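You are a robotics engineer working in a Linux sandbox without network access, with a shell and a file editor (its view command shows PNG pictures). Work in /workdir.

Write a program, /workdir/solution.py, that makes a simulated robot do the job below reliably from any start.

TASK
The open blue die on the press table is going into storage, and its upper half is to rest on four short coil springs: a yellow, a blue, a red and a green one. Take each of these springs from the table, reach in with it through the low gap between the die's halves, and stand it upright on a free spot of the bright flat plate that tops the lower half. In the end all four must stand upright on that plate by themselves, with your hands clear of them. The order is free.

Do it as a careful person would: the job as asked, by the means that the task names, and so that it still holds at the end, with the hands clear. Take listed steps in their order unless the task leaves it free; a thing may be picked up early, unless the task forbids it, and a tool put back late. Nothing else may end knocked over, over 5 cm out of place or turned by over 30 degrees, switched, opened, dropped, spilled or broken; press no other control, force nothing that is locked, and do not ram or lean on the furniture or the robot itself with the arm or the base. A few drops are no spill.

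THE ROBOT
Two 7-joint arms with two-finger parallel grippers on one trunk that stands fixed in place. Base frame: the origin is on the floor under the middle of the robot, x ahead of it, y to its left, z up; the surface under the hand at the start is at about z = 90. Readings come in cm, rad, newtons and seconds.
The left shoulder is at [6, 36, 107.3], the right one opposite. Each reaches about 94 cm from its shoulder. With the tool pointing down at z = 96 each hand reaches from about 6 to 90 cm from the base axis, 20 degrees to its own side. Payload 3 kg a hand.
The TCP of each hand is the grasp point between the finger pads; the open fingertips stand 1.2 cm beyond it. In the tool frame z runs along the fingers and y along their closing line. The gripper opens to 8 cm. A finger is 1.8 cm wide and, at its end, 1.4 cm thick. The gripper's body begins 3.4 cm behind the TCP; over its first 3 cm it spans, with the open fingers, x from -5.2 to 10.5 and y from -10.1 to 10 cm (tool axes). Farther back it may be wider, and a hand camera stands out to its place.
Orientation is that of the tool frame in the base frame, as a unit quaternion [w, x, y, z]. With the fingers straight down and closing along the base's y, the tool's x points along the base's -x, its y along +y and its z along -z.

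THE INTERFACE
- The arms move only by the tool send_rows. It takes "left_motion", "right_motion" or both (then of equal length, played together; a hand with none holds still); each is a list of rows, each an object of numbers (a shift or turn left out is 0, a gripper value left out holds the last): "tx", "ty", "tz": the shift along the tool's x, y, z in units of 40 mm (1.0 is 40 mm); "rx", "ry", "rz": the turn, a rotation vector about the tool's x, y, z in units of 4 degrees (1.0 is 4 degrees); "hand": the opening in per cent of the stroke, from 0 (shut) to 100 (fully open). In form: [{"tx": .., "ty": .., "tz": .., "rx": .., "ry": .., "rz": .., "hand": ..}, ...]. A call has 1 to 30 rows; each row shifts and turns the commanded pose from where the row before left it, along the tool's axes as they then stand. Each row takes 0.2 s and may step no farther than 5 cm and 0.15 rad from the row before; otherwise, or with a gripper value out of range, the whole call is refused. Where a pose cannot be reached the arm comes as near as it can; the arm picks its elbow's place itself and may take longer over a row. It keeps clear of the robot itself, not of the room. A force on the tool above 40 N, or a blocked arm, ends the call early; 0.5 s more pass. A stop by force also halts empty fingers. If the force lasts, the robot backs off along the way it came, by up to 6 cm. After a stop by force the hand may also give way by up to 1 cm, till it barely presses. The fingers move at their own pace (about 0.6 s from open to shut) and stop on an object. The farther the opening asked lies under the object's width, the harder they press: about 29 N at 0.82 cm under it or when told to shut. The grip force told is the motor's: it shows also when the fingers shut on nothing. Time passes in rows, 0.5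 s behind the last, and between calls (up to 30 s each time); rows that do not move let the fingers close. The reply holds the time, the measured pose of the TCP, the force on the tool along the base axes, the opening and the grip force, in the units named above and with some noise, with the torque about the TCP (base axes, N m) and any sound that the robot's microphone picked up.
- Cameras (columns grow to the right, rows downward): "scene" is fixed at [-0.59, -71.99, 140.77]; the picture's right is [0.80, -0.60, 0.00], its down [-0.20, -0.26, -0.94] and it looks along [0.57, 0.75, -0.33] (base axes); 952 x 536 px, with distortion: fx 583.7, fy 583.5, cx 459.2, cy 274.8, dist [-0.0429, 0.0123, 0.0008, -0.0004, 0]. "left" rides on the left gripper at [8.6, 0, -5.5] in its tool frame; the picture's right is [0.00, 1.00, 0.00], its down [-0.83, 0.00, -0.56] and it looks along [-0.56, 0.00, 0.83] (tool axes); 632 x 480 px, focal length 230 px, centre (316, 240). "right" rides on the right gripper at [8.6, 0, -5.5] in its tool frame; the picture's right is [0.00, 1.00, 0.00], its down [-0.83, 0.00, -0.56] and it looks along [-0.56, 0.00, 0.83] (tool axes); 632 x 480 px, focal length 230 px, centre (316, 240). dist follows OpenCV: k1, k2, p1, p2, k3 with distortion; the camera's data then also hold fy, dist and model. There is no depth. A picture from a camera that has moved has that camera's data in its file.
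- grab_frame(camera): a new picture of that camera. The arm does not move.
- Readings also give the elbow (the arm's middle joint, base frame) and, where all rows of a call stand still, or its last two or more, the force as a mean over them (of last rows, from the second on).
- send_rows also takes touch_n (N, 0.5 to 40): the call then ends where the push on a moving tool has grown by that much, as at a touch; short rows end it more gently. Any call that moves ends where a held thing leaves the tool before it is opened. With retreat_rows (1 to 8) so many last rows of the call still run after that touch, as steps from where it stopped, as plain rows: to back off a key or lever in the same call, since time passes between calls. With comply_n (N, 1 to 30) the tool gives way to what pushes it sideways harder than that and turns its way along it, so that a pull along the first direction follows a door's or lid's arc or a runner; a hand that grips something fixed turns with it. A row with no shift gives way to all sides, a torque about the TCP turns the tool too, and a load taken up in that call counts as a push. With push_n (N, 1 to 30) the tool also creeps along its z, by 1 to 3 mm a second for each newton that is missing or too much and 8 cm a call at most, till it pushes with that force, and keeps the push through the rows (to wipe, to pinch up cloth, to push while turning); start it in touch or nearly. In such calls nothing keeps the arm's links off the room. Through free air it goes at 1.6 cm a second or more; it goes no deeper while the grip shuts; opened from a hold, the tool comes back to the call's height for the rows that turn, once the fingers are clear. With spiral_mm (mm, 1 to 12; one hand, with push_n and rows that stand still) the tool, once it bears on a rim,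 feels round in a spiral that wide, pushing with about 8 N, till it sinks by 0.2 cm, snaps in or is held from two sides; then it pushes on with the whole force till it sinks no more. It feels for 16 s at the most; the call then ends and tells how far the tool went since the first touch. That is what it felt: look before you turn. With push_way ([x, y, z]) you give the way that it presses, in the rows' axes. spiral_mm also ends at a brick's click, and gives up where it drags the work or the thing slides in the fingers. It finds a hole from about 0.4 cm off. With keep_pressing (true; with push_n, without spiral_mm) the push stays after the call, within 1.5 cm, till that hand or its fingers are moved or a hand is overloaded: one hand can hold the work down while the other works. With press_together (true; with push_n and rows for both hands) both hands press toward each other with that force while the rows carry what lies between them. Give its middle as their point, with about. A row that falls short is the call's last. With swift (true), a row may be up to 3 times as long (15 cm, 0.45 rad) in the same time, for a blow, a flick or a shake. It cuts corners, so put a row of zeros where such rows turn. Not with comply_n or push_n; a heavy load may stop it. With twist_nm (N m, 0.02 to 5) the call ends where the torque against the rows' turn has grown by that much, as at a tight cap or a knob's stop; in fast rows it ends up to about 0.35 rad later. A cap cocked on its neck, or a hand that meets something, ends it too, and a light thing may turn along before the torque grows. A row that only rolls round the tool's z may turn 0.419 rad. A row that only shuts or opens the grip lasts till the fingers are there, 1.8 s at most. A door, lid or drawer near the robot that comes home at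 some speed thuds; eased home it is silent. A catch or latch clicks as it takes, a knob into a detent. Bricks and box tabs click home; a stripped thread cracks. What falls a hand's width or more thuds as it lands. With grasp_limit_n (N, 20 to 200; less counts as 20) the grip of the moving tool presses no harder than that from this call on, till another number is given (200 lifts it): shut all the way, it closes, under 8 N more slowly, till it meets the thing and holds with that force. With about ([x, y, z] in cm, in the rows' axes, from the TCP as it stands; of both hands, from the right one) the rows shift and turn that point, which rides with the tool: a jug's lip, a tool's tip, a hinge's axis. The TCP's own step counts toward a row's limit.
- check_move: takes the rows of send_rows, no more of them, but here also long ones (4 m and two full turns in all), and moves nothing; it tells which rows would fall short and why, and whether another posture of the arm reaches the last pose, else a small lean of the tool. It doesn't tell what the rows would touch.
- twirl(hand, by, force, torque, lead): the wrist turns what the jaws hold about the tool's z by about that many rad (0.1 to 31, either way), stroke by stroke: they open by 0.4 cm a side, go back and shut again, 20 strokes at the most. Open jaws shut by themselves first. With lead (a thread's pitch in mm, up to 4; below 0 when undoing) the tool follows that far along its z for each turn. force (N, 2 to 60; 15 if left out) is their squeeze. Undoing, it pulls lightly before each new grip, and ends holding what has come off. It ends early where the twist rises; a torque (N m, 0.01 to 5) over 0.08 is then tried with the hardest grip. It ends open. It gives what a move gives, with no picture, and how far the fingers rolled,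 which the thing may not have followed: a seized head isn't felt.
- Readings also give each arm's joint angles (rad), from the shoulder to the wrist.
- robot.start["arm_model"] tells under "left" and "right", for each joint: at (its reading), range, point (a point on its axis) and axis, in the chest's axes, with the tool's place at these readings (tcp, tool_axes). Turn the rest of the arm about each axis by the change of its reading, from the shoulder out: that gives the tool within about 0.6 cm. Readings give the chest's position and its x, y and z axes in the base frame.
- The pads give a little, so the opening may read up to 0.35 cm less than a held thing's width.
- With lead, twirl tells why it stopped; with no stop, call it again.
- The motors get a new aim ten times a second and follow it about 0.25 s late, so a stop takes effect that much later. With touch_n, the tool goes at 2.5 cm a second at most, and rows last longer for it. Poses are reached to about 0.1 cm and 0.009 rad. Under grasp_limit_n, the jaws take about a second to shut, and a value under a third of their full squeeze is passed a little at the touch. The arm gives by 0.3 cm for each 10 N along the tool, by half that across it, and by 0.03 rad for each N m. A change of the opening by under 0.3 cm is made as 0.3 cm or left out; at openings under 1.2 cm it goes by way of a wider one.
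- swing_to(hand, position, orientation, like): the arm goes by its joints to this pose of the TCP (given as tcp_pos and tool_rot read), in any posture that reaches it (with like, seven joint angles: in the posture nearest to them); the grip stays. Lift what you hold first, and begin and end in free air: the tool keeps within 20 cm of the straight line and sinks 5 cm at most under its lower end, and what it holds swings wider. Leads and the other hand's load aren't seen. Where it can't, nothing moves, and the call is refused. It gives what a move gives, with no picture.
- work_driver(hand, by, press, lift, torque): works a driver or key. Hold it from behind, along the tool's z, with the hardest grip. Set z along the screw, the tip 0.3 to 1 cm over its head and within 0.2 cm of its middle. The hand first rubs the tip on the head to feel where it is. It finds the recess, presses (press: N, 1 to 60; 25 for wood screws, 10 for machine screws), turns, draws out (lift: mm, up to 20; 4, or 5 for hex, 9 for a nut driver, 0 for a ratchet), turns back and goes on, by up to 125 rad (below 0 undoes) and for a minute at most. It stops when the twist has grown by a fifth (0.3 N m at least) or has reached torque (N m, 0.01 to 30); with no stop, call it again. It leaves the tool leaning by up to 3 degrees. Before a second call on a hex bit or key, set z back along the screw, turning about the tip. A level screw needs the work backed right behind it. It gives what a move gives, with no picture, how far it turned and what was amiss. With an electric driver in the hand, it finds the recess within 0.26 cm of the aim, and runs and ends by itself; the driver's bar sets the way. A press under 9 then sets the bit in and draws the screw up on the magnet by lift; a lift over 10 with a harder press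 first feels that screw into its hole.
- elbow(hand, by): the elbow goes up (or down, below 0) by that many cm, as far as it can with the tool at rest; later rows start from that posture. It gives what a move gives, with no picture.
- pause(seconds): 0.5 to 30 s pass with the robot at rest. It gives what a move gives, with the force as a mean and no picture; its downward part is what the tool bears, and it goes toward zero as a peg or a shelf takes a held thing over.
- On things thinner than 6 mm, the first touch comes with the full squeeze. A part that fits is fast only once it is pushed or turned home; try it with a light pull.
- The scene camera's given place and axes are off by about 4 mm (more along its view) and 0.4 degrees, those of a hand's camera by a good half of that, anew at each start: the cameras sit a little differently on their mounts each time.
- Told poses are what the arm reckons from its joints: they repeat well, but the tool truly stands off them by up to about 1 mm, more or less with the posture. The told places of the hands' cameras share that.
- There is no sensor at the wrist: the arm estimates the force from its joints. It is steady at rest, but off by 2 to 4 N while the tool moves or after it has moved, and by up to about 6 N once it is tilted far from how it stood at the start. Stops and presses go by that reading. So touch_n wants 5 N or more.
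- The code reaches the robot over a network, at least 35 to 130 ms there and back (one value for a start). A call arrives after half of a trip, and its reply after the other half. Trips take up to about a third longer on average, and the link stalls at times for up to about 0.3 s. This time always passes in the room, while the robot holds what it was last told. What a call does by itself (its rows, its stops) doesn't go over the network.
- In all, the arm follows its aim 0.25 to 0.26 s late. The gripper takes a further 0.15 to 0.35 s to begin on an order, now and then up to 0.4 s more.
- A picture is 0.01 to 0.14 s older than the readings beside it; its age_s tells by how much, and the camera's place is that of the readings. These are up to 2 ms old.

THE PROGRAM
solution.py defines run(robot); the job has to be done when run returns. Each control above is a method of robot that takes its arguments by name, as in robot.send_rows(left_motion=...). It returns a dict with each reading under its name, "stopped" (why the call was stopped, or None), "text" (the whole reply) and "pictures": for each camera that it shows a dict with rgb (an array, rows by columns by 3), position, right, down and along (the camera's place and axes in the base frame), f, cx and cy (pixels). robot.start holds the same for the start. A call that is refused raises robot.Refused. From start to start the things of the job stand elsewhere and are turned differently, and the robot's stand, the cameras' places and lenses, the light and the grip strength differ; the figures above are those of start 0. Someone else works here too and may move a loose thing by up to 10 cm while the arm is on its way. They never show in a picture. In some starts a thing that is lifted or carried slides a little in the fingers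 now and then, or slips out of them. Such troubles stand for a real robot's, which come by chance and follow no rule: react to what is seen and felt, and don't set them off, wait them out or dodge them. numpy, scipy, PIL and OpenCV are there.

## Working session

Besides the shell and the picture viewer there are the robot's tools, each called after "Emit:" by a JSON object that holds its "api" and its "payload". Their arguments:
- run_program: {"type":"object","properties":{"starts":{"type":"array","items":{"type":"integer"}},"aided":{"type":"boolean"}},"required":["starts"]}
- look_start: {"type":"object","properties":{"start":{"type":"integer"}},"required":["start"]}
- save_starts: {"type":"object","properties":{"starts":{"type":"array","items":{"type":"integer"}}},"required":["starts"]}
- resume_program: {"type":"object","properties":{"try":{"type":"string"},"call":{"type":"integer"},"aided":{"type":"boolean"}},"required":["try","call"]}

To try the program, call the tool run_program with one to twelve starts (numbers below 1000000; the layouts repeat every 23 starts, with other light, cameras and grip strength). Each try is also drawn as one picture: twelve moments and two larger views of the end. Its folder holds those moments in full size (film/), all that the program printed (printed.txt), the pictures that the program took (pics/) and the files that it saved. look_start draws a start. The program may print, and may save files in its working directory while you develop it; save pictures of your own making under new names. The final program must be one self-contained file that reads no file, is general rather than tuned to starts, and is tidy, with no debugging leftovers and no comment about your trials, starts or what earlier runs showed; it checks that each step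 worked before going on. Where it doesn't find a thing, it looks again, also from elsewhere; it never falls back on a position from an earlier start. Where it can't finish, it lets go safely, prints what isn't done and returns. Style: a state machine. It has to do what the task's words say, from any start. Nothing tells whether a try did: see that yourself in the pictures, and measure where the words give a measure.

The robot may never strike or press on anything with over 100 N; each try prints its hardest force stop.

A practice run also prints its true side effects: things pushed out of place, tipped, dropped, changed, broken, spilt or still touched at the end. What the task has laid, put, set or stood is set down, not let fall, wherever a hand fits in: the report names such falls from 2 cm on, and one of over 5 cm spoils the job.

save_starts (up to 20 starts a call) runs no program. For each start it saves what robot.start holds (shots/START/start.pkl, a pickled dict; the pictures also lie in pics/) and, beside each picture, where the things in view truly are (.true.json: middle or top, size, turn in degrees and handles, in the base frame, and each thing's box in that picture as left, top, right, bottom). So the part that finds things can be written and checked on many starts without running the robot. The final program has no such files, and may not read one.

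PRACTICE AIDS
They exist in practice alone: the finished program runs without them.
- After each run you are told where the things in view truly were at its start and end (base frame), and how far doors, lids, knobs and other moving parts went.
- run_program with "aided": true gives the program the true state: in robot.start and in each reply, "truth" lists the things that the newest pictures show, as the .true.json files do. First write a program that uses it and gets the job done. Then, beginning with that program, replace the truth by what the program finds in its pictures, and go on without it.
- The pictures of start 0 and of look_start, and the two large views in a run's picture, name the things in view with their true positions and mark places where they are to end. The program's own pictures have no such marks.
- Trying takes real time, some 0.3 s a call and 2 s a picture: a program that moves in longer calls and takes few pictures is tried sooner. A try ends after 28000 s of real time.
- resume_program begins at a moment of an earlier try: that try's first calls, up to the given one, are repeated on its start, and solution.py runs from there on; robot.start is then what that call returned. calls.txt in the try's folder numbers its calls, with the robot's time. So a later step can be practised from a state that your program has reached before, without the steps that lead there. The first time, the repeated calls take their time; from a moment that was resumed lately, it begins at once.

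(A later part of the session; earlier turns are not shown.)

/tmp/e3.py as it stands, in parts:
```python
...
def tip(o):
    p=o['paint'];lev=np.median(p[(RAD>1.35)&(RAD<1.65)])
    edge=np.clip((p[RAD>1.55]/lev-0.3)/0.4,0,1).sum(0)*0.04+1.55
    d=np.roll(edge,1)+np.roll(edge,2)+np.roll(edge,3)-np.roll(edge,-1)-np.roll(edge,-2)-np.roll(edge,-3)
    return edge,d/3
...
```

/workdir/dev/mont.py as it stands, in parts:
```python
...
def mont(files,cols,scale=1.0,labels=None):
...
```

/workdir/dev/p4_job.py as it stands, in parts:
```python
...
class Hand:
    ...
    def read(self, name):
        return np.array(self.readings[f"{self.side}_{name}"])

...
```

```bash
cd /workdir && cat dev/p2_plan.py
```

```text
# ---------------------------------------------------------------- planning

# The hand's pitch, the spring's place in the tool frame, and its width between the fingers.
Grip = namedtuple("Grip", "pitch seat width")
Plan = namedtuple("Plan", "quality way posture grip")
NO_PLAN = Plan(-np.inf, None, None, None)
STANDING_GRIP = Grip(PITCH, SEATED, 3.75)
LYING_GRIP = STANDING_GRIP._replace(pitch=PITCH + QUARTER)
ROOMY = 0.85
PLAY = 2.25          # the open fingers are so much wider than what they take
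CARRY_GAP = 0.85     # between a spring and the surface that it is about to be set on
NEAR, FAR = 8.5, 16  # over a goal on the table; at NEAR the hand and its load clear other springs
GATE_X, GATE_Z = -30, 118.5  # of the TCP in front of the gap


def is_upright(spring):
    return abs(spring.axis[2]) > 0.9


def facing(grip):
    """1 if the camera sees the top of the spring in this grip, -1 if its foot, else 0."""
    return int(1.01 * grip.seat.axis @ SEATED.axis)


def opening_for(grip):
    return min(grip.width + PLAY, 8)


def outline(grip, holding):
    """Points of the hand that is set for a grip, with or without its spring."""
    points = hand_points(opening_for(grip))
    return np.vstack([points, rim_points(grip.seat, 12)]) if holding else points


def carried(pose, seat):
    return Spring(pose.pos + pose.rot @ seat.centre, pose.rot @ seat.axis)


def seating(centre, rot, grip):
    """The pose that has a grip's seat at a point."""
    return Pose(centre - rot @ grip.seat.centre, rot)


def lifted(pose, height):
    return Pose(pose.pos + height * UP, pose.rot)


def best(plans):
    """The first plan that has room enough, else the one with most."""
    chosen = NO_PLAN
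    for plan in plans:
        if plan.quality > max(chosen.quality, 0):
            chosen = plan
        if chosen.quality > ROOMY:
            break
    return chosen


def capped(plan, quality):
    return plan._replace(quality=min(plan.quality, quality))


def fan(widest, step):
    """Angles up to so many degrees either way, the smallest first."""
    return np.radians(sorted(range(-widest, widest + 1, step), key=abs))


def swing_room(room, start, end, points):
    """Clearance of a swing by the joints; none where the robot would take another way."""
    line = link_frames(np.linspace(start, end, 12))[:, -1, :3, 3]
    sag = min(line[0, 2], line[-1, 2]) - line[:, 2].min()
    bow = np.linalg.norm(line - np.linspace(line[0], line[-1], 12), axis=1).max()
    return min(room.swing_gap(start, end, points), 2 * (4.8 - sag), 19 - bow)


def plan_route(room, start, end):
    """Postures to swing the empty hand through: the shortest roomy route, else the roomiest."""
    via, front = STATIONS[1:]
    rated, points = [], hand_points(8)
    for route in ([], [front], [via], [via, front], [front, via]):
        legs = zip([start] + route, route + [end])
        rated.append((min(swing_room(room, a, b, points) for a, b in legs), route + [end]))
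        if rated[-1][0] > 2.5:
            break
    return max(rated, key=lambda entry: entry[0])


def rate_tracks(room, tracks):
    """1 where an arm's links and joints have room to spare all along a track; 0 where they have none."""
    links = room.arm_gap(tracks.reshape(-1, 7)).reshape(len(tracks), -1).min(1)
    return np.minimum(np.minimum(links / 3.5, limit_margin(tracks).min(1) / 0.3), 1)


def way_to(die, goal, holding):
    """Poses that lead from free air to a goal: from above on the table, from the front on the plate.

    A spring is carried low over the table and rises only in front of the gap.
    """
    x, y, z = die.to_own(goal.pos)
    if z < PLATE_Z:
        return [lifted(goal, height) for height in ((NEAR, 0) if holding else (FAR, NEAR, 0))]
    stops = [(GATE_X, GATE_Z), (min(x - 6, -15), PLATE_Z + CARRY_GAP + GRIP_HEIGHT)]
    if holding:
        stops.insert(0, (GATE_X, TABLE_Z + NEAR + GRIP_HEIGHT))
    ahead = die.rot.T @ np.cross(UP, goal.rot[:, 1])
    slope = ahead[1] / max(ahead[0], 0.5)
    return [Pose(die.to_base((at, y + (at - x) * slope, height)), goal.rot) for at, height in stops] + [goal]


def plan_reach(room, centre, yaw, grip):
    """Rates the empty hand's way to a spring's place, and picks the posture to begin it in."""
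    way = way_to(room.die, seating(centre, hand_axes(yaw, grip.pitch), grip), False)
    poses = trace(way[::-1], 3)
    hand = room.hand_gap(poses, outline(grip, False)) / 0.6
    joints = room.arm.postures(way[-1]) if hand > 0 else []
    if len(joints) == 0:
        return NO_PLAN
    tracks = room.arm.follow(joints, poses)
    postures = tracks[:, -1]
    quality = np.minimum(rate_tracks(room, tracks), hand) - 0.08 * np.linalg.norm(postures - FRONT_POSTURE, axis=1)
    return best(Plan(min(quality[i], plan_route(room, FRONT_POSTURE, postures[i])[0] / 2.5), way, postures[i], grip)
                for i in np.argsort(-quality)[:3] if quality[i] > 0)


def plan_carry(room, joints, centre, yaw, grip):
    """Rates the straight pieces by which a held spring gets from a posture to a place."""
    way = way_to(room.die, seating(centre + CARRY_GAP * UP, hand_axes(yaw, grip.pitch), grip), True)
    poses = trace(room.arm.tool_poses(joints[None]) + way, 3)
    hand = room.hand_gap(poses[1:], outline(grip, True)) / 0.6
    if hand < 0:
        return NO_PLAN
    return Plan(min(hand, rate_tracks(room, room.arm.follow(joints[None], poses))[0]), way, joints, grip)


def plan_place(room, joints):
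    """Stands a held spring on the hindmost free spot of the plate."""
    for row in SPOT_ROWS:
        spots = [room.die.to_base((x, y, PLATE_Z + LENGTH / 2)) for x, y in row]
        spots = [spot for spot in spots if all(np.linalg.norm(other.centre - spot) > 5 for other in room.springs)]
        if spots:
            return best(plan_carry(room, joints, spot, room.die.yaw + yaw, STANDING_GRIP)
                        for yaw in fan(25, 5) for spot in spots)
    return NO_PLAN


def plan_pick(room, spring):
    """Takes a spring so that it can be stood on the plate: with the camera at its top."""
    def with_placing(plan):
        if plan.quality <= 0:
            return plan
        lift = trace([plan.way[0], way_to(room.die, plan.way[-1], True)[0]], 3)
        return capped(plan, plan_place(room, room.arm.follow(plan.posture[None], lift)[0, -1]).quality)

    if not is_upright(spring):
        return with_placing(plan_reach(room, spring.centre, yaw_of(spring.axis), LYING_GRIP))
    return best(with_placing(plan_reach(room, spring.centre, yaw, STANDING_GRIP))
                for yaw in fan(70, 10) if spring.axis[2] > 0)


def plan_fetch(room, spring):
    """Takes a spring in any way at all, across or by its ends, to put it down elsewhere."""
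    def plans():
        for quarters, pitch in product((0, 2, 1, 3), np.radians((90, 60, 40))):
            yaw = yaw_of(spring.axis) + quarters * QUARTER
            seat = Spring(np.array([0, 0, 0.6]), hand_axes(yaw, pitch).T @ spring.axis)
            yield plan_reach(room, spring.centre, yaw, Grip(pitch, seat, LENGTH if quarters % 2 else 3.75))

    if not is_upright(spring):
        return best(plans())
    grip = STANDING_GRIP._replace(seat=Spring(SEATED.centre, SEATED.axis * np.sign(spring.axis[2])))
    return best(plan_reach(room, spring.centre, yaw, grip) for yaw in fan(90, 10))


def plan_put_down(room, joints, grip):
    """Puts a held spring on the table where it can be taken anew; one held foot up is laid down."""
    grip = grip._replace(pitch={1: PITCH, -1: LYING_GRIP.pitch, 0: grip.pitch}[facing(grip)])
    height = LENGTH / 2 if facing(grip) > 0 else LYING_HEIGHT
    here = room.die.to_own(room.arm.tool_poses(joints[None])[0].pos)[1]

    def plans():
        for y, yaw in product(sorted(TABLE_SPOTS, key=lambda y: abs(y - here / 2)), fan(180, 30)):
            spring = Spring(room.die.to_base((TABLE_X, y, TABLE_Z + height)), hand_axes(yaw, grip.pitch) @ grip.seat.axis)
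            plan = plan_carry(room, joints, spring.centre, yaw, grip)
            if plan.quality > 0:
                yield plan._replace(quality=1.4 * min(plan.quality, max(plan_pick(room, spring).quality, 0.01)))

    return best(plans())
```

```bash
cd /workdir && cat dev/p3_vision.py
```

```text
# ---------------------------------------------------------------- seeing

# Each paint as its hue (degrees) and least strength in the plane of log(G/R), log(B/G).
PAINTS = {"die": (7, 0.08), "blue": (57, 0.1), "red": (188, 0.135), "yellow": (257, 0.135), "green": (316, 0.1)}
VIVID = 1.6
# The lower half as a camera in front of it sees it, hindmost first: box, painted or bare.
DIE_LOOKS = (((-22.6, 20, -17.3, -13.8, 92, 101.5), 1), ((-22.6, 20, -0.1, 3.4, 92, 101.5), 1),
             ((-22.6, 20, 17.1, 20.6, 92, 101.5), 1), ((-23, 23, -26.3, 26.3, 101.5, 105.5), 1),
             ((-17.2, 17.2, -18.2, 18.2, 105.5, PLATE_Z), 0),
             ((-21.8, -17.2, 18.3, 22.9, 105.5, PLATE_Z), 0), ((-21.8, -17.2, -22.9, -18.3, 105.5, PLATE_Z), 0),
             ((-22.4, -17.6, -13.8, 13.8, 105.5, 110.5), 1))
FINGER_ROW, PALM_ROW = 305, 405   # of a hand's picture, where the gripper begins to show
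SIDES = heading(np.linspace(0, 2 * np.pi, 24, endpoint=False))[:, :2]


def sample(image, pixels):
    return cv2.remap(image, pixels[None].astype(np.float32), None, cv2.INTER_LINEAR)[0]


class View:
    """A picture from a hand's camera, with the hand's state at that time."""

    def __init__(self, picture, pose, width):
        self.pose, self.width = pose, width
        self.origin = np.array(picture["position"])
        self.axes = np.column_stack([picture["right"], picture["down"], picture["along"]])
        self.focal, self.centre = picture["f"], np.array([picture["cx"], picture["cy"]])
        rgb = cv2.GaussianBlur(picture["rgb"].astype(np.float32), (0, 0), 0.8) + 1
        self.rgb = rgb / np.median(rgb[::4, ::4] / rgb[::4, ::4, 1:2], axis=(0, 1))
        steps = np.diff(np.log(self.rgb + 60), axis=2)
        self.tint = steps[..., 0] + 1j * steps[..., 1]

    def project(self, points):
        local = (points - self.origin) @ self.axes
        return self.centre + self.focal * local[:, :2] / np.maximum(local[:, 2:], 0.5)

    def ray(self, pixel):
        return self.axes @ np.r_[(pixel - self.centre) / self.focal, 1]

    def fill(self, mask, points, value):
        corners = cv2.convexHull(np.round(16 * self.project(points)).astype(np.int32))
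        cv2.fillConvexPoly(mask, corners, value, shift=4)

    def paint(self, name):
        """How strongly each pixel shows a paint, in units of the least strength that counts."""
        hue, least = PAINTS[name]
        turned = self.tint * np.exp(-1j * np.radians(hue))
        return np.where(np.abs(turned.imag) < 0.45 * turned.real, turned.real / least, 0).astype(np.float32)

    def screened(self):
        """Pixels where a thing may go on unseen: at the picture's edge or behind the gripper."""
        mask = np.ones(self.tint.shape, np.uint8)
        mask[1:PALM_ROW, 1:-1] = 0
        for side in (1, -1):
            self.fill(mask, finger_points(self.width) * (1, side, 1) @ self.pose.rot.T + self.pose.pos, 1)
        return cv2.dilate(mask, np.ones((9, 9), np.uint8)) > 0


def find_die(views):
    """Fits the lower half's painted parts to the pictures; None if they do not show it."""
    votes = [np.where(view.paint("die")[:FINGER_ROW] > 1, 1.0, -1.0) for view in views]

    def agreement(place):
        total = count = 0
        for view, vote in zip(views, votes):
            mask = np.zeros(vote.shape, np.uint8)
            for box, painted in DIE_LOOKS:
                view.fill(mask, Die(*place).to_base(list(product(box[:2], box[2:4], box[4:]))), painted)
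            total, count = total + vote[mask > 0].sum(), count + mask.sum()
        return total, count

    place = np.array(max(product(range(60, 110, 3), range(-24, 31, 3), [0.0]), key=agreement))
    moves = np.array(list(product((0, -1, 1), repeat=3))) * (1, 1, 0.04)
    for step in (2, 2, 1, 1, 1, 0.5, 0.5, 0.25, 0.25, 0.12, 0.12):
        place = max(place + step * moves, key=agreement)
    total, count = agreement(place)
    return Die(*place) if total > max(0.5 * count, 3000) else None


class Patch:
    """A patch of paint, described by how far it extends toward each of SIDES."""

    def __init__(self, view, pixels, screened):
        self.view, self.middle, self.area = view, pixels.mean(0), len(pixels)
        extents = pixels @ SIDES.T
        self.extent = extents.max(0) + 0.5
        columns, rows = pixels[extents.argmax(0)].T
        self.free = ~screened[rows, columns]

    def misfit(self, spring):
        """By how many cm the spring's outline misses the patch's; behind a screen it may be larger."""
        outline = self.view.project(rim_points(spring))
        excess = (outline @ SIDES.T).max(0) - self.extent
        depth = (spring.centre - self.view.origin) @ self.view.axes[:, 2]
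        return np.where(self.free, excess, np.minimum(excess, 0)) * max(depth, 5) / self.view.focal

    def fit(self, model, guess):
        """The spring, of those that `model` makes of some numbers, that fits best; and how well."""
        result = least_squares(lambda numbers: self.misfit(model(numbers)), guess,
                               loss="soft_l1", f_scale=0.1, ftol=1e-3, max_nfev=20)
        return np.sqrt(2 * result.cost / max(self.free.sum(), 1)), model(result.x)


def patches(view, colour, screened):
    """The largest patches of a spring's paint, without the fainter glow around them."""
    strength = cv2.medianBlur(view.paint(colour), 3)
    count, labels = cv2.connectedComponents(cv2.dilate((strength > 1).astype(np.uint8), np.ones((5, 5))))
    vivid = np.bincount(labels[strength > VIVID], minlength=count)
    for label in np.argsort(-vivid)[:10]:
        if vivid[label] > 20:
            inside = (labels == label) & (strength > 1)
            inside &= strength > 0.47 * np.percentile(strength[inside], 80)
            yield Patch(view, np.argwhere(inside)[:, ::-1], screened)


def resting_fits(patch, die):
    """Springs that would explain a patch, standing or lying on one of the press's surfaces."""
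    view = patch.view
    ray = view.ray(patch.middle)
    for level, (height, turns) in product(LEVELS, ((LENGTH / 2, [None]), (LYING_HEIGHT, (0, 1, 2)))):
        depth = (level + height - view.origin[2]) / ray[2]
        guess = view.origin + depth * ray
        if depth < 3 or not 4 < patch.area * (depth / view.focal) ** 2 < 90 or not die.has_surface(guess, level, 3):
            continue
        for turn in turns:
            error, spring = patch.fit(
                lambda n: Spring(np.r_[n[:2], level + height], UP if turn is None else heading(n[2])),
                guess[:2] if turn is None else np.r_[guess[:2], turn])
            if die.has_surface(spring.centre, level, 1):
                yield error, spring


def open_patches(view, colour, share):
    """Patches with at least that share of their outline free of the gripper and the other springs."""
    others = np.any([view.paint(other) > VIVID for other in COLOURS if other != colour], axis=0)
    others = cv2.dilate(cv2.medianBlur(others.astype(np.uint8), 3), np.ones((9, 9), np.uint8)) > 0
    return [patch for patch in patches(view, colour, view.screened() | others) if patch.free.mean() > share]


def find_spring(view, colour, die, upright=True):
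    """The spring of that colour where the picture shows enough of it, else None.

    From halfway above, a standing and a lying spring have much the same outline; `upright` decides then.
    """
    fits = [fit for patch in open_patches(view, colour, 0.55) for fit in resting_fits(patch, die)]
    error, spring = min(fits, key=lambda fit: fit[0] + 0.12 * (is_upright(fit[1]) != upright), default=(np.inf, None))
    return spring if error < 0.33 else None


def stands_there(view, colour, spring):
    """Whether the paint shows all round the spring's top and, unless another hides it, at its foot."""
    def painted(name, points):
        return sample(cv2.dilate(cv2.medianBlur(view.paint(name), 3), np.ones((5, 5))), view.project(points))

    toward = (view.origin - spring.centre) * (1, 1, 0)
    foot = spring.centre + toward * RADIUS / np.linalg.norm(toward) - np.outer((2, 2.4, 2.8), UP)
    return (np.mean(painted(colour, ring_points(spring, 1.6, 2.8, 24)) > 0.5) > 0.55
            and any(np.median(painted(name, foot)) > 1.3 for name in COLOURS))


def held_spring(view, colour):
    """The spring between the fingers; None if the picture does not show it there."""
    pos, rot = view.pose
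    seat, axis = pos + rot @ SEATED.centre, rot @ SEATED.axis
    for patch in patches(view, colour, np.zeros(view.tint.shape, bool)):
        error, spring = patch.fit(lambda centre: Spring(centre, axis), seat)
        if error < 0.2 and np.linalg.norm(spring.centre - seat) < LENGTH:
            return spring
    return None


def top_evidence(view, spring):
    """Above 0 if the near end of a held spring is its top, below 0 if it is its foot.

    The wire's tip is glossier than the turn under it at the top, and duller at the foot.
    """
    rgb = sum(sample(view.rgb, view.project(ring_points(spring, radius, LENGTH / 2, 180)))
              for radius in (1.4, 1.5, 1.6, 1.7))
    pale = np.log(rgb.min(1) / rgb.max(1))
    sharp, broad = (gaussian_filter1d(pale, width, order=1, mode="wrap") for width in (1, 3))
    steps = broad - sharp
    return (steps.max() + steps.min()) / np.median(np.abs(steps))
```

```bash
cd /workdir && cat dev/p4_job.py
```

```text
# ---------------------------------------------------------------- the robot

class Trouble(Exception):
    """A step went wrong; the job goes on from a fresh look."""


def rotation_of(quaternion):
    return Rotation.from_quat(np.roll(quaternion, -1)).as_matrix()


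def rows_between(start, poses):
    """The rows of send_rows that lead through the poses."""
    rows = []
    for a, b in zip([start] + poses, poses):
        shift = a.rot.T @ (b.pos - a.pos) / 4
        turn = Rotation.from_matrix(a.rot.T @ b.rot).as_rotvec(degrees=True) / 4
        rows.append(dict(zip(("tx", "ty", "tz", "rx", "ry", "rz"), np.r_[shift, turn].tolist())))
    return rows


class Hand:
    """One arm of the robot with its gripper and camera."""

    def __init__(self, robot, side):
        self.robot, self.side, self.arm = robot, side, Arm(side)
        self.readings = robot.start

    def read(self, name):
        return np.array(self.readings[f"{self.side}_{name}"])

    @property
    def pose(self):
        return Pose(self.read("tcp_pos"), rotation_of(self.read("tool_rot")))

    @property
    def joints(self):
        return self.read("joint angles")

    @property
    def width(self):
        return float(self.read("gripper_width"))

    def send(self, rows, **options):
        self.readings = self.robot.send_rows(**{f"{self.side}_motion": rows}, **options)
        return self.readings["stopped"]

    def slide(self, poses, step=2.0, **options):
        """Moves along straight pieces; tells why it was stopped, if it was."""
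        rows = rows_between(self.pose, trace([self.pose] + list(poses), step)[1:])
        for first in range(0, len(rows), 30):
            stopped = self.send(rows[first:first + 30], **options)
            if stopped:
                return stopped
        return None

    def go(self, *poses, **options):
        """Moves along straight pieces and makes sure of having arrived."""
        stopped = self.slide(poses, **options)
        if stopped or np.linalg.norm(self.pose.pos - poses[-1].pos) > 0.6:
            raise Trouble(f"the {self.side} hand did not arrive ({stopped or 'out of reach'})")

    def swing(self, joints):
        pos, rot = self.arm.tool_poses(joints[None])[0]
        self.readings = self.robot.swing_to(
            hand=self.side, position=pos.tolist(), like=joints.tolist(),
            orientation=np.roll(Rotation.from_matrix(rot).as_quat(), 1).tolist())
        if self.readings["stopped"] or np.linalg.norm(self.pose.pos - pos) > 1:
            raise Trouble(f"the {self.side} arm did not finish its swing")

    def open_to(self, width):
        if abs(width - self.width) > 0.3:
            self.send([{"hand": 100 * width / 8}])

    def look(self):
        picture = self.robot.grab_frame(camera=self.side)["pictures"][self.side]
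        return View(picture, self.pose, self.width)


# ---------------------------------------------------------------- the job

MOST_TRIES, MOST_TROUBLES = 16, 80   # for one hand and one spring; in all
HUNCH = 2                            # the weight of a guess at a fallen spring's top
LOOKOUTS = ((-45, 0), (-45, 24), (-45, -24), (-32, 10), (-32, -10), (-42, 48), (-42, -48))


def reversed_spring(spring):
    return spring._replace(axis=-spring.axis)


def turned_like(spring, before):
    """Points a spring's axis toward its likely top: one that topples falls top first."""
    lead = before.axis
    if is_upright(before) and not is_upright(spring):
        lead = (spring.centre - before.centre) * before.axis[2]
    return reversed_spring(spring) if spring.axis @ lead < -0.5 else spring


class Job:
    """The state machine: each state is a method that returns the next state."""

    def __init__(self, robot):
        self.robot = robot
        self.hands = [Hand(robot, side) for side in ("right", "left")]
        self.hand = self.hands[0]    # the one at work; the other is parked
        self.die = None
        self.springs = {}            # colour: where that spring was last seen or felt
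        self.sureness = dict.fromkeys(COLOURS, np.inf)   # that its axis points to its top
        self.missing = set(COLOURS)  # springs that have to be looked for
        self.tries = Counter()       # by hand and colour
        self.colour = None           # of the spring being worked on
        self.plan = NO_PLAN
        self.goal = None             # for which the hand has left the free air
        self.grip = None             # in which the spring is held
        self.seat = None             # where the camera first saw it in the hand

    # ---- what is known

    def is_placed(self, colour):
        if colour in self.missing:
            return False
        centre, axis = self.springs[colour]
        return axis[2] > 0.9 and centre[2] > PLATE_Z and (np.abs(self.die.to_own(centre)[:2]) < PAD - 1).all()

    def is_holding(self):
        return abs(self.hand.width - self.grip.width) < 0.45

    def open_tasks(self):
        return [(hand, colour) for hand, colour in product(self.hands, COLOURS)
                if not self.is_placed(colour) and self.tries[hand, colour] < MOST_TRIES]

    def other(self, hand):
        return self.hands[hand is self.hands[0]]

    def room(self, hand, without=None):
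        springs = [self.springs[colour] for colour in COLOURS if colour not in self.missing and colour != without]
        return Room(hand.arm, self.die, springs, self.other(hand).arm.balls(PARK_POSTURE[None])[0])

    def note(self, view):
        """Takes the places of the springs still to do from a picture; tells which it shows."""
        seen = set()
        for colour in [colour for colour in COLOURS if not self.is_placed(colour)]:
            before = self.springs.get(colour)
            spring = find_spring(view, colour, self.die, upright=before is None or is_upright(before))
            if spring:
                self.springs[colour] = turned_like(spring, before or spring)
                if is_upright(spring) != is_upright(before or spring):
                    self.sureness[colour] = HUNCH
                seen.add(colour)
        self.missing -= seen
        return seen

    def inspect(self):
        """Makes sure that the spring sits in the fingers as it did, and weighs which end is its top."""
        view = self.hand.look()
        spring = held_spring(view, self.colour)
        if spring is None:
            return
        seat = view.pose.rot.T @ (spring.centre - view.pose.pos)
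        if self.seat is None:
            self.seat = seat if np.linalg.norm(seat - SEATED.centre) < 2 * CARRY_GAP else SEATED.centre
        if np.linalg.norm(seat - self.seat) > CARRY_GAP - 0.1:
            raise Trouble(f"the {self.colour} spring has slid in the fingers")
        self.sureness[self.colour] += facing(self.grip) * top_evidence(view, spring)
        if self.sureness[self.colour] < 0:
            self.sureness[self.colour] *= -1
            self.grip = self.grip._replace(seat=reversed_spring(self.grip.seat))

    # ---- moves

    def employ(self, hand):
        if hand is not self.hand:
            self.travel(PARK_POSTURE)
            self.hand = hand

    def travel(self, posture):
        """Swings the empty hand's arm to a posture through free air."""
        if np.abs(self.hand.joints - posture).max() > 0.1:
            clearance, route = plan_route(self.room(self.hand), self.hand.joints, posture)
            if clearance < 0:
                raise Trouble(f"the {self.hand.side} arm has no free way")
            for joints in route:
                self.hand.swing(joints)

    def back_out(self):
        """Returns to free air along the way to the goal."""
        if self.goal:
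            way, here = way_to(self.die, self.goal, self.grip is not None), self.hand.pose.pos
            detours = [np.linalg.norm(here - a.pos) + np.linalg.norm(here - b.pos) - np.linalg.norm(a.pos - b.pos)
                       for a, b in zip(way, way[1:])]
            self.hand.go(*way[np.argmin(detours)::-1])
            self.goal = None

    def lower(self):
        """Lowers the spring from the goal till it bears; a touch that comes too early is felt for again."""
        for _ in range(2):
            if not self.hand.slide([lifted(self.goal, -2 * CARRY_GAP)], step=0.12, touch_n=5):
                raise Trouble(f"the {self.colour} spring did not come to rest")
            if self.goal.pos[2] - self.hand.pose.pos[2] > CARRY_GAP / 2:
                return

    def release(self):
        """Lets go of the spring where it rests and backs out."""
        if not self.is_holding():
            raise Trouble(f"the {self.colour} spring has left the fingers")
        self.springs[self.colour] = carried(lifted(self.goal, -CARRY_GAP), self.grip.seat)
        self.hand.open_to(opening_for(self.grip))
        self.grip = None
        self.back_out()

    # ---- states

    def survey(self):
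        """Finds the die and the springs, then makes room for one arm to work."""
        views = [View(self.robot.start["pictures"][hand.side], hand.pose, hand.width) for hand in self.hands]
        for _ in range(3):
            self.die = find_die(views)
            if self.die:
                break
            for hand in self.hands:
                hand.go(Pose(hand.pose.pos + hand.arm.flip * (-3, -4, 0), hand.pose.rot))
            views = [hand.look() for hand in self.hands]
        else:
            print("The die is not to be seen.")
            return None
        for view in views:
            self.note(view)
        for hand in self.hands:
            hand.go(*hand.arm.tool_poses(PARK_POSTURE[None]), step=3)
            hand.open_to(opening_for(STANDING_GRIP))
        return self.choose

    def search(self):
        """Looks over the table and the plate from several places; after that it is the other hand's turn."""
        sought = {colour for _, colour in self.open_tasks()} & self.missing
        for x, y in LOOKOUTS:
            plan = best(plan_reach(self.room(self.hand), self.die.to_base((x, y, 104)), yaw, STANDING_GRIP)
                        for yaw in fan(60, 20))
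            if plan.quality > 0:
                self.travel(plan.posture)
                sought -= self.note(self.hand.look())
            if not sought:
                return self.choose
        self.tries.update({(self.hand, colour): MOST_TRIES // 2 for colour in sought})
        self.employ(self.other(self.hand))
        return self.choose

    def choose(self):
        """Picks the spring and the hand that have most room."""
        tasks = self.open_tasks()
        if not tasks:
            return self.finish
        if any(colour in self.missing for _, colour in tasks):
            return self.search
        options = []
        for hand, colour in tasks:
            room, spring = self.room(hand, colour), self.springs[colour]
            plan = plan_pick(room, spring)
            if plan.quality < 0.25:
                fetch = plan_fetch(room, spring)
                plan = best([plan, fetch._replace(quality=0.25 * fetch.quality)])
            liking = (1.1 if hand is self.hand else 1) - 0.004 * abs(self.die.to_own(spring.centre)[1])
            options.append((plan.quality * liking * 0.93 ** self.tries[hand, colour], hand, colour, plan))
        merit, hand, self.colour, self.plan = max(options, key=lambda option: option[0])
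        if merit <= 0:
            self.missing.update(colour for _, colour in tasks)
            self.tries.update(dict.fromkeys(tasks, MOST_TRIES // 2))
            return self.choose
        self.tries[hand, self.colour] += 1
        self.employ(hand)
        return self.approach

    def approach(self):
        """Comes near the spring, looks again, and puts the fingers round it."""
        hand, colour, (_, way, posture, grip) = self.hand, self.colour, self.plan
        planned = self.springs[colour]
        self.travel(posture)
        hand.open_to(opening_for(grip))
        self.goal = way[-1]
        hand.go(way[-2])
        if colour not in self.note(hand.look()):
            self.missing.add(colour)
            raise Trouble(f"the {colour} spring is not to be seen")
        spring = self.springs[colour]
        if np.linalg.norm(spring.centre - planned.centre) > 1.5 or spring.axis @ planned.axis < 0.95:
            raise Trouble(f"the {colour} spring is not as it was")
        turn = 0 if is_upright(spring) else yaw_of(spring.axis) - yaw_of(planned.axis)
        goal = seating(spring.centre, Rotation.from_rotvec(turn * UP).as_matrix() @ self.goal.rot, grip)
        way = way_to(self.die, goal, False)[-2:]
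        if self.room(hand, colour).hand_gap(trace(way, 2), outline(grip, False)) < 0:
            raise Trouble(f"there is no room round the {colour} spring")
        self.goal = goal
        hand.go(*way, touch_n=10)
        return self.take

    def take(self):
        """Grips the spring and lifts it."""
        self.grip, self.seat = self.plan.grip, None
        self.hand.open_to(0)
        if not self.is_holding():
            raise Trouble(f"the fingers missed the {self.colour} spring")
        if facing(self.grip):
            self.inspect()
        self.back_out()
        return self.carry

    def carry(self):
        """Brings the spring low over the table to the front of the die, if it is held so that it can stand."""
        self.plan = plan_place(self.room(self.hand, self.colour), self.hand.joints)
        if not facing(self.grip) or self.plan.quality <= 0:
            return self.put_down
        self.hand.go(self.plan.way[0])
        if self.sureness[self.colour] < np.inf:
            self.inspect()
        return self.enter if facing(self.grip) > 0 else self.put_down

    def enter(self):
        """Raises the spring to the gap, checks how it sits, and reaches in with it."""
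        _, gate, near, self.goal = self.plan.way
        self.hand.go(gate)
        self.inspect()
        self.hand.go(near, self.goal, touch_n=9)
        if self.sureness[self.colour] < np.inf:
            self.inspect()
        if facing(self.grip) < 0:
            raise Trouble(f"the {self.colour} spring is the wrong way up")
        return self.place

    def place(self):
        """Stands the spring on the plate and checks that all springs there stand."""
        self.lower()
        self.release()
        view = self.hand.look()
        self.missing.update([colour for colour in COLOURS
                             if self.is_placed(colour) and not stands_there(view, colour, self.springs[colour])])
        return self.choose

    def put_down(self):
        """Puts the spring back on the table, to take it anew. One that has slid down bears early."""
        hand = self.hand
        self.plan = plan_put_down(self.room(hand, self.colour), hand.joints, self.grip)
        if self.plan.quality <= 0:
            return self.finish
        hand.go(self.plan.way[0])
        self.goal = self.plan.way[-1]
        if not hand.slide([self.goal], touch_n=9):
            self.lower()
        elif hand.pose.pos[2] - self.goal.pos[2] > LENGTH - 2:
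            raise Trouble(f"something is in the way of the {self.colour} spring")
        self.release()
        return self.choose

    def recover(self):
        """After any trouble: back to free air, and on from what the hand feels."""
        hand = self.hand
        if self.grip and not self.is_holding():
            self.springs[self.colour] = carried(hand.pose, self.grip.seat)
            self.sureness[self.colour] = HUNCH
            self.missing.add(self.colour)
            hand.open_to(opening_for(self.grip))
            self.grip = None
            self.goal = self.goal or lifted(hand.pose, -NEAR)
        try:
            self.back_out()
        finally:
            self.goal = None
        return self.put_down if self.grip else self.choose

    def finish(self):
        """Leaves the hand empty and clear of the die."""
        hand = self.hand
        if self.grip:
            hand.slide([lifted(hand.pose, TABLE_Z - hand.pose.pos[2])], step=0.5, touch_n=6)
            self.goal = lifted(hand.pose, CARRY_GAP)
            self.release()
        self.travel(FRONT_POSTURE)
        return None

    def run(self):
        state, troubles = self.survey, 0
        while state:
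            try:
                state = state()
            except (Trouble, self.robot.Refused) as trouble:
                print(f"Trouble: {trouble}.")
                troubles += 1
                if self.die is None or state == self.finish:
                    break
                state = self.recover if troubles < MOST_TROUBLES else self.finish
        undone = [colour for colour in COLOURS if not self.is_placed(colour)]
        print(f"Not on the plate: {', '.join(undone)}." if undone else "All four springs stand on the plate.")


def run(robot):
    Job(robot).run()
```

```bash
cd /workdir && cat dev/shim.py dev/shim_flip.py dev/ends.py dev/summ.py dev/lib.py dev/logs.py dev/mont.py; echo ------; cat /tmp/e2.py; echo ------; cat /tmp/e3.py; echo -----; cat /tmp/s5.py; ls; ls runs 2>/dev/null | head -50
```

```text
# ---- development logging
import pickle as _pk
np.set_printoptions(precision=2, suppress=True, linewidth=220)
_LOG = []
_JOB = [None]
_F = [None]


def _p(*a):
    if _F[0] is None:
        _F[0] = open("trace.txt", "w")
    _print(*a, file=_F[0], flush=True)


import builtins as _b
_print = _b.print


def print(*a):
    _p("##", *a)
    _print(*a)


class _Spy:
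    def __init__(self, robot):
        self._r = robot
        self.start = robot.start
        self.Refused = robot.Refused
        self.n = 0

    def __getattr__(self, name):
        def call(**kw):
            r = getattr(self._r, name)(**kw)
            self.n += 1
            job = _JOB[0]
            if name == "grab_frame":
                cam = kw["camera"]
                p = r["pictures"][cam]
                p["truth"] = r.get("truth")
                hand = [h for h in job.hands if h.side == cam]
                hand = hand[0] if hand else job.hands[0]
                rec = dict(n=self.n, state=job._state, colour=job.colour, side=cam, pos=hand.pose.pos, rot=hand.pose.rot, width=hand.width, truth=r.get("truth"),
                           pic={k: v for k, v in p.items() if k not in ("rgb", "truth")}, png=cv2.imencode(".png", p["rgb"][..., ::-1])[1].tobytes())
                _LOG.append(rec)
                s = ""
                for t in r.get("truth") or []:
                    if t["name"] == "short die spring":
                        d = np.array(t["centre"]) - hand.pose.pos
                        s += " | %s t%d" % (np.array(t["centre"]), t["tilt"])
                        if np.linalg.norm(d) < 5:
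                            s += " IN%s" % (LEVEL @ (hand.pose.rot.T @ d))
                _p("   %3d look %s%s" % (self.n, cam, s))
            else:
                side = kw.get("hand") or ("left" if "left_motion" in kw else "right")
                R = rotation_of(r[side + "_tool_rot"])
                _p("   %3d %-9s %s t=%.1f %s yaw %.0f pitch %.1f q %s w %.2f F %s %s" % (
                    self.n, name, side[0], r["t"], np.array(r[side + "_tcp_pos"]), np.degrees(np.arctan2(R[1, 2], R[0, 2])), -np.degrees(np.arcsin(R[2, 2])),
                    np.array(r[side + "_joint angles"]), r[side + "_gripper_width"], np.array(r[side + "_ft_force"]), (r["stopped"] or "").split(";")[0].replace("the force on the tool changed by as much as was asked","TOUCH")),
                    ("LIKE-OFF %.2f" % np.abs(np.array(r[side + "_joint angles"]) - kw["like"]).max()) if name == "swing_to" and np.abs(np.array(r[side + "_joint angles"]) - kw["like"]).max() > 0.15 else "",
                    " ".join(l for l in r["text"].split("\n") if "sound" in l or "heard" in l or "short" in l and "spring" not in l))
            return r
        return call


def run(robot):
    if "TRUTH0" in globals():
        TRUTH0[0] = robot.start.get("truth")
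    job = _JOB[0] = Job(_Spy(robot))
    job._state = None
    for name in STATE_NAMES if "STATE_NAMES" in globals() else "survey search choose approach take carry enter place put_down recover finish".split():
        def wrap(f, name=name):
            def g():
                job._state = name
                if "HELD" in globals():
                    HELD[0] = job.colour if name in ("lift", "carry", "enter", "set_down") else None
                _p("==", name, job.colour, "missing", sorted(job.missing), {c: "%s%s" % (s.centre, "" if s.axis[2] > 0.9 else s.axis) for c, s in job.springs.items() if name in ("choose", "take") and (name == "choose" or c == job.colour)})
                return f()
            return g
        setattr(job, name, wrap(getattr(job, name)))
    try:
        job.run()
    finally:
        _pk.dump(dict(log=_LOG, truth=robot.start.get("truth")), open("log.pkl", "wb"))


_te = top_evidence


def top_evidence(view, spring):
    e = _te(view, spring)
    _p("       evidence %.1f seat %s" % (e, LEVEL @ view.pose.rot.T @ (spring.centre - view.pose.pos)))
    return e


# ---- data gathering: turn every spring over once, and look everywhere
_te2 = top_evidence
_SEEN = Counter()


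def top_evidence(view, spring):
    _te2(view, spring)
    return 0.0


_enter, _put, _take = Job.enter, Job.put_down, Job.take


def _enter2(self):
    _, gate, near, self.goal = self.plan.way
    self.hand.go(gate)
    self.inspect()
    self.hand.go(near)
    self.inspect()
    self.hand.go(self.goal, touch_n=9)
    self.inspect()
    _SEEN[self.colour] += 1
    if _SEEN[self.colour] == 1:
        self.grip = self.grip._replace(seat=reversed_spring(self.grip.seat))
        raise Trouble("flip for data")
    return self.place


def _take2(self):
    self.sureness[self.colour] = 5
    return _take(self)


Job.enter, Job.take = _enter2, _take2
# labelled held-spring pictures -> /tmp/ends.pkl
exec(open('/workdir/dev/lib.py').read())
out=[]
for d in sorted(glob.glob('/workdir/runs/00[6-9]_*')+glob.glob('/workdir/runs/01[0-9]_*')):
    run=d.split('/')[-1]
    try: R=logs.recs(run)
    except Exception: continue
    L=open(d+'/trace.txt').read().split('\n')
    flipped={};lab={};col=None
    if any('flip for data' in l for l in L):
        fl=set();amb=set()
        for l in L:
            w=l.split()
            if l.startswith('=='): col=w[2]
            if 'flip for data' in l: fl.add(col)
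            if 'left the' in l: amb.add(col)
            if len(w)>1 and w[1]=='look' and col not in amb: lab[int(w[0])]=-1 if col in fl else 1
    for r in R:
        if not 3.4<r['width']<4.1: continue
        axis=r['rot']@SEATED.axis
        lying=abs(axis[2])<0.2
        if not lying and axis[2]<0.95: continue
        y=lab.get(r['n'])
        for t in r['truth'] or []:
            if t['name']=='short die spring' and np.linalg.norm(np.array(t['centre'])-r['pos'])<2 and not lying and 'tilt' in t:
                y=1 if t['tilt']<20 else -1 if t['tilt']>160 else None
        if y is None: continue
        v=rec_view(r);s=held_spring(v,r['colour'])
        z=r['pos'][2]
        where='lying' if lying else 'table' if z<95 else 'low' if z<110 else 'gate' if z>116.5 else 'in'
        out.append(dict(run=run,n=r['n'],y=y,where=where,colour=r['colour'],rec={k:r[k] for k in('pos','rot','width')},png=r['png'],pic={k:v for k,v in r['pic'].items() if k!='rgb'},spring=None if s is None else tuple(s),e=None if s is None else top_evidence(v,s)))
pickle.dump(out,open('/tmp/ends.pkl','wb'))
for w in ('lying','table','low','gate','in'):
    for y in (1,-1):
        e=np.array([o['e'] for o in out if o['where']==w and o['y']==y and o['e'] is not None]);n=sum(o['where']==w and o['y']==y for o in out)
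        if len(e): print(w,y,n,len(e),np.percentile(e,[0,5,25,50,75,95,100]).round(1),'wrong',(e*y<0).sum())
import sys,glob,re
for d in sorted(glob.glob('/workdir/runs/%s_*'%sys.argv[1]),key=lambda s:int(s.split('start')[-1])):
    out=[]
    try: L=open(d+'/trace.txt').read().split('\n')
    except Exception: continue
    for l in L:
        if l.startswith('=='):
            w=l.split()
            if w[1]=='approach': out.append('|'+w[2][0])
            elif w[1] in('search','put_down','finish'): out.append(w[1].upper())
            elif w[1]=='place': out.append('P')
        elif l.startswith('## '):
            t=l[3:]
            out.append('<DROP>' if 'left the tool' in t else '<moved>' if 'not as it was' in t else '<OK>' if 'All four' in t else '<'+t.replace('Trouble: ','').replace(' spring','').replace('the ','')[:60]+'>')
        elif 'evidence' in l: out.append('e'+str(round(float(l.split()[1]))))
        elif 'LIKE-OFF' in l: out.append('LIKEOFF')
    print(d.split('/')[-1],' '.join(out))
import sys,time,glob,pickle;sys.path.insert(0,'/workdir/dev')
exec(''.join(open('/workdir/dev/'+f).read() for f in ('p1_model.py','p2_plan.py','p3_vision.py')))
import geo,logs,mont
np.set_printoptions(precision=2,suppress=True,linewidth=220)
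def rot_of(q): return Rotation.from_quat(np.roll(q,-1)).as_matrix()
def start_views(d): return [View(d['pictures'][c],Pose(np.array(d[c+'_tcp_pos']),rot_of(d[c+'_tool_rot'])),d[c+'_gripper_width']) for c in ('right','left')]
def rec_view(r): return View(r['pic'],Pose(r['pos'],r['rot']),r['width'])
import pickle,cv2,numpy as np,glob
def recs(run):
    L=pickle.load(open(f'/workdir/runs/{run}/log.pkl','rb'))['log']
    for r in L:
        r['pic']['rgb']=cv2.imdecode(np.frombuffer(r['png'],np.uint8),1)[...,::-1].copy()
    return L
import cv2,sys,numpy as np
def mont(files,cols,scale=1.0,labels=None):
    ims=[cv2.imread(f) if isinstance(f,str) else f for f in files]
    ims=[cv2.resize(i,None,fx=scale,fy=scale,interpolation=cv2.INTER_AREA if scale<1 else cv2.INTER_CUBIC) for i in ims]
    h=max(i.shape[0] for i in ims);w=max(i.shape[1] for i in ims)
    rows=(len(ims)+cols-1)//cols
    o=np.zeros((rows*h,cols*w,3),np.uint8)
    for k,i in enumerate(ims):
        r,c=divmod(k,cols);o[r*h:r*h+i.shape[0],c*w:c*w+i.shape[1]]=i
        if labels: cv2.putText(o,str(labels[k]),(c*w+4,r*h+16),0,0.55,(0,255,255),1)
    return o
------
exec(open('/tmp/e1.py').read().replace("__name__=='__main__'","False"))
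RAD=np.arange(0.8,2.36,0.04);N=180
for o in D:
    if not o['spring']: continue
    v,rgb=view_of(o);s=Spring(*o['spring'])
    px=[v.project(ring_points(s,r,LENGTH/2,N)) for r in RAD]
    o['pol']=np.array([sample(v.rgb,p) for p in px])
    pm=v.paint(o['colour'])
    o['paint']=np.array([sample(pm,p) for p in px])
    del o['png']
pickle.dump([o for o in D if o['spring']],open('/tmp/pol.pkl','wb'))
------
import pickle,numpy as np,cv2,sys
sys.path.insert(0,'/workdir/dev');import mont
from scipy.ndimage import gaussian_filter1d
P=pickle.load(open('/tmp/pol.pkl','rb'));RAD=np.arange(0.8,2.36,0.04);N=180
def tip(o):
    p=o['paint'];lev=np.median(p[(RAD>1.35)&(RAD<1.65)])
    edge=np.clip((p[RAD>1.55]/lev-0.3)/0.4,0,1).sum(0)*0.04+1.55
    d=np.roll(edge,1)+np.roll(edge,2)+np.roll(edge,3)-np.roll(edge,-1)-np.roll(edge,-2)-np.roll(edge,-3)
    return edge,d/3
if __name__=='__main__':
    ims=[];lab=[]
    rng=np.random.RandomState(0)
    for o in rng.choice([o for o in P if o['where'] in('in','gate')],24,replace=False):
        im=o['pol'][::-1,:,::-1];im=(255*(im/np.percentile(im,90)).clip(0,1)).astype(np.uint8)
        im=cv2.resize(im,None,fx=2.6,fy=3,interpolation=cv2.INTER_CUBIC)
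        e,d=tip(o)
        for k,c in ((d.argmax(),(0,0,255)),(d.argmin(),(255,0,255))): cv2.line(im,(int(k*2.6),100),(int(k*2.6),116),c,2)
        ims.append(im);lab.append('y%d %.2f %.2f'%(o['y'],d.max(),d.min()))
    cv2.imwrite('/tmp/z1.png',mont.mont(ims,3,1,lab))
-----
exec(open('/workdir/dev/lib.py').read())
import re,os
def placed_looks():
    for d in sorted(glob.glob('/workdir/runs/00[89]_*')+glob.glob('/workdir/runs/01[0-9]_*')):
        run=d.split('/')[-1]
        L=open(d+'/trace.txt').read().split('\n');R={r['n']:r for r in logs.recs(run) if r['state']=='place'}
        for i,l in enumerate(L):
            w=l.split()
            if len(w)>2 and w[1]=='look' and int(w[0]) in R and L[i+1].startswith('== choose'):
                S={c:np.array([float(x) for x in p.split()]) for c,p,rest in re.findall(r"'(\w+)': '\[([^\]]*)\]([^']*)'",L[i+1]) if not rest}
                yield run,R[int(w[0])],{c:Spring(p,UP) for c,p in S.items() if abs(p[2]-114.2)<0.6}
if __name__=='__main__':
    data=list(placed_looks());pickle.dump(data,open('/tmp/placed.pkl','wb'))
    rows=[]
    for run,r,S in data:
        view=rec_view(r)
        for c,spring in S.items():
            def painted(name, points):
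                return sample(cv2.dilate(cv2.medianBlur(view.paint(name), 3), np.ones((5, 5))), view.project(points))
            toward = (view.origin - spring.centre) * (1, 1, 0)
            foot = spring.centre + toward * RADIUS / np.linalg.norm(toward) - np.outer((2, 2.4, 2.8), UP)
            rows.append((np.mean(painted(c, ring_points(spring, 1.6, 2.8, 24)) > 0.5),max(np.median(painted(name, foot)) for name in COLOURS),run,r['n'],c,len(S)))
    print(len(rows))
    for x in sorted(rows)[:14]: print('%.2f %.2f'%x[:2],x[2:])
    print()
    for x in sorted(rows,key=lambda x:x[1])[:10]: print('%.2f %.2f'%x[:2],x[2:])
    ims=[];lab=[]
    for x in sorted(rows)[:6]+sorted(rows,key=lambda x:x[1])[:3]:
        for run,r,S in data:
            if (run,r['n'])==x[2:4]:
                im=cv2.resize(r['pic']['rgb'][0:200,176:456,::-1].copy(),None,fx=1.6,fy=1.6,interpolation=cv2.INTER_CUBIC)
                for p in rec_view(r).project(rim_points(S[x[4]],16)): cv2.circle(im,(int((p[0]-176)*1.6),int(p[1]*1.6)),1,(255,0,255),-1)
                ims.append(im);lab.append('%s %s'%(run,x[4]))
    cv2.imwrite('/tmp/z1.png',mont.mont(ims,3,1,lab))
dev
pics
runs
shots
solution.py
start0
003_start0
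004_start0
005_start0
005_start1
006_start0
006_start10
006_start11
006_start12
006_start2
006_start3
006_start4
006_start5
006_start6
006_start7
006_start8
006_start9
007_start1
007_start12
007_start14
007_start16
007_start17
007_start3
007_start5
007_start8
008_start0
008_start1
008_start3
008_start8
009_start12
009_start13
009_start15
009_start17
009_start18
009_start19
009_start2
009_start20
009_start21
009_start22
009_start4
009_start5
010_start12
010_start18
010_start19
010_start20
010_start22
010_start5
```

```bash
cd /workdir && cat /tmp/e1.py | head -20; ls -la /tmp/pol.pkl /tmp/ends.pkl; cat > /tmp/e4.py <<'EOF'
exec(open('/tmp/e3.py').read().replace("__name__=='__main__'","False"))
ims=[];lab=[]
for where in ('table','low','gate','in','lying'):
  for y in (1,-1):
    A=[];B=[]
    for o in P:
        if o['where']!=where or o['y']!=y: continue
        e,d=tip(o);k=d.argmax()
        pol=np.roll(o['pol'],90-k,axis=1)
        pale=np.log(pol.min(2)/pol.max(2)); ring=(RAD>1.3)&(RAD<1.8)
        pale=(pale-np.median(pale[ring]))
        lum=np.log(pol.max(2));lum=lum-np.median(lum[ring])
        A.append(pale);B.append(lum)
    if not A: 
        ims+= [np.zeros((117,540,3),np.uint8)]*2;lab+=['','']
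        continue
    for M,name,g in((A,'pale',300),(B,'lum',400)):
        m=np.median(M,0)[::-1]
        im=np.clip(110+g*m,0,255).astype(np.uint8)
        ims.append(cv2.cvtColor(cv2.resize(im,None,fx=3,fy=3,interpolation=cv2.INTER_NEAREST),cv2.COLOR_GRAY2BGR));lab.append('%s y%d n%d %s'%(where,y,len(A),name))
cv2.imwrite('/tmp/z1.png',mont.mont(ims,2,1,lab))
EOF
python3 /tmp/e4.py
```

```text
exec(open('/workdir/dev/lib.py').read())
D=pickle.load(open('/tmp/ends.pkl','rb'))
def view_of(o):
    p=dict(o['pic'],rgb=cv2.imdecode(np.frombuffer(o['png'],np.uint8),1)[...,::-1].copy())
    return View(p,Pose(o['rec']['pos'],o['rec']['rot']),o['rec']['width']),p['rgb']
if __name__=='__main__':
    ims=[];lab=[]
    sel=[o for o in D if o['where']=='in' and o['spring']]
    neg=sorted([o for o in sel if o['y']<0],key=lambda o:-o['e'])
    pos=sorted([o for o in sel if o['y']>0],key=lambda o:o['e'])
    for o in neg[0:16:2]+neg[-8::2]+pos[0:16:2]+pos[-60::15]:
        v,rgb=view_of(o);s=Spring(*o['spring'])
        c=v.project((s.centre+s.axis*3.2)[None])[0].astype(int)
        im=rgb[c[1]-80:c[1]+80,c[0]-80:c[0]+80,::-1]
        im=(255*(im/np.percentile(im,97)).clip(0,1)**0.8).astype(np.uint8)
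        ims.append(im);lab.append('%s y%d e%.0f'%(o['run'][1:].replace('start',''),o['y'],o['e']))
    cv2.imwrite('/tmp/z1.png',mont.mont(ims,6,1.6,lab))
-rw-r--r-- 1 agent agent 327648139 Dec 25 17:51 /tmp/ends.pkl
-rw-r--r-- 1 agent agent  96343492 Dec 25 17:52 /tmp/pol.pkl
```

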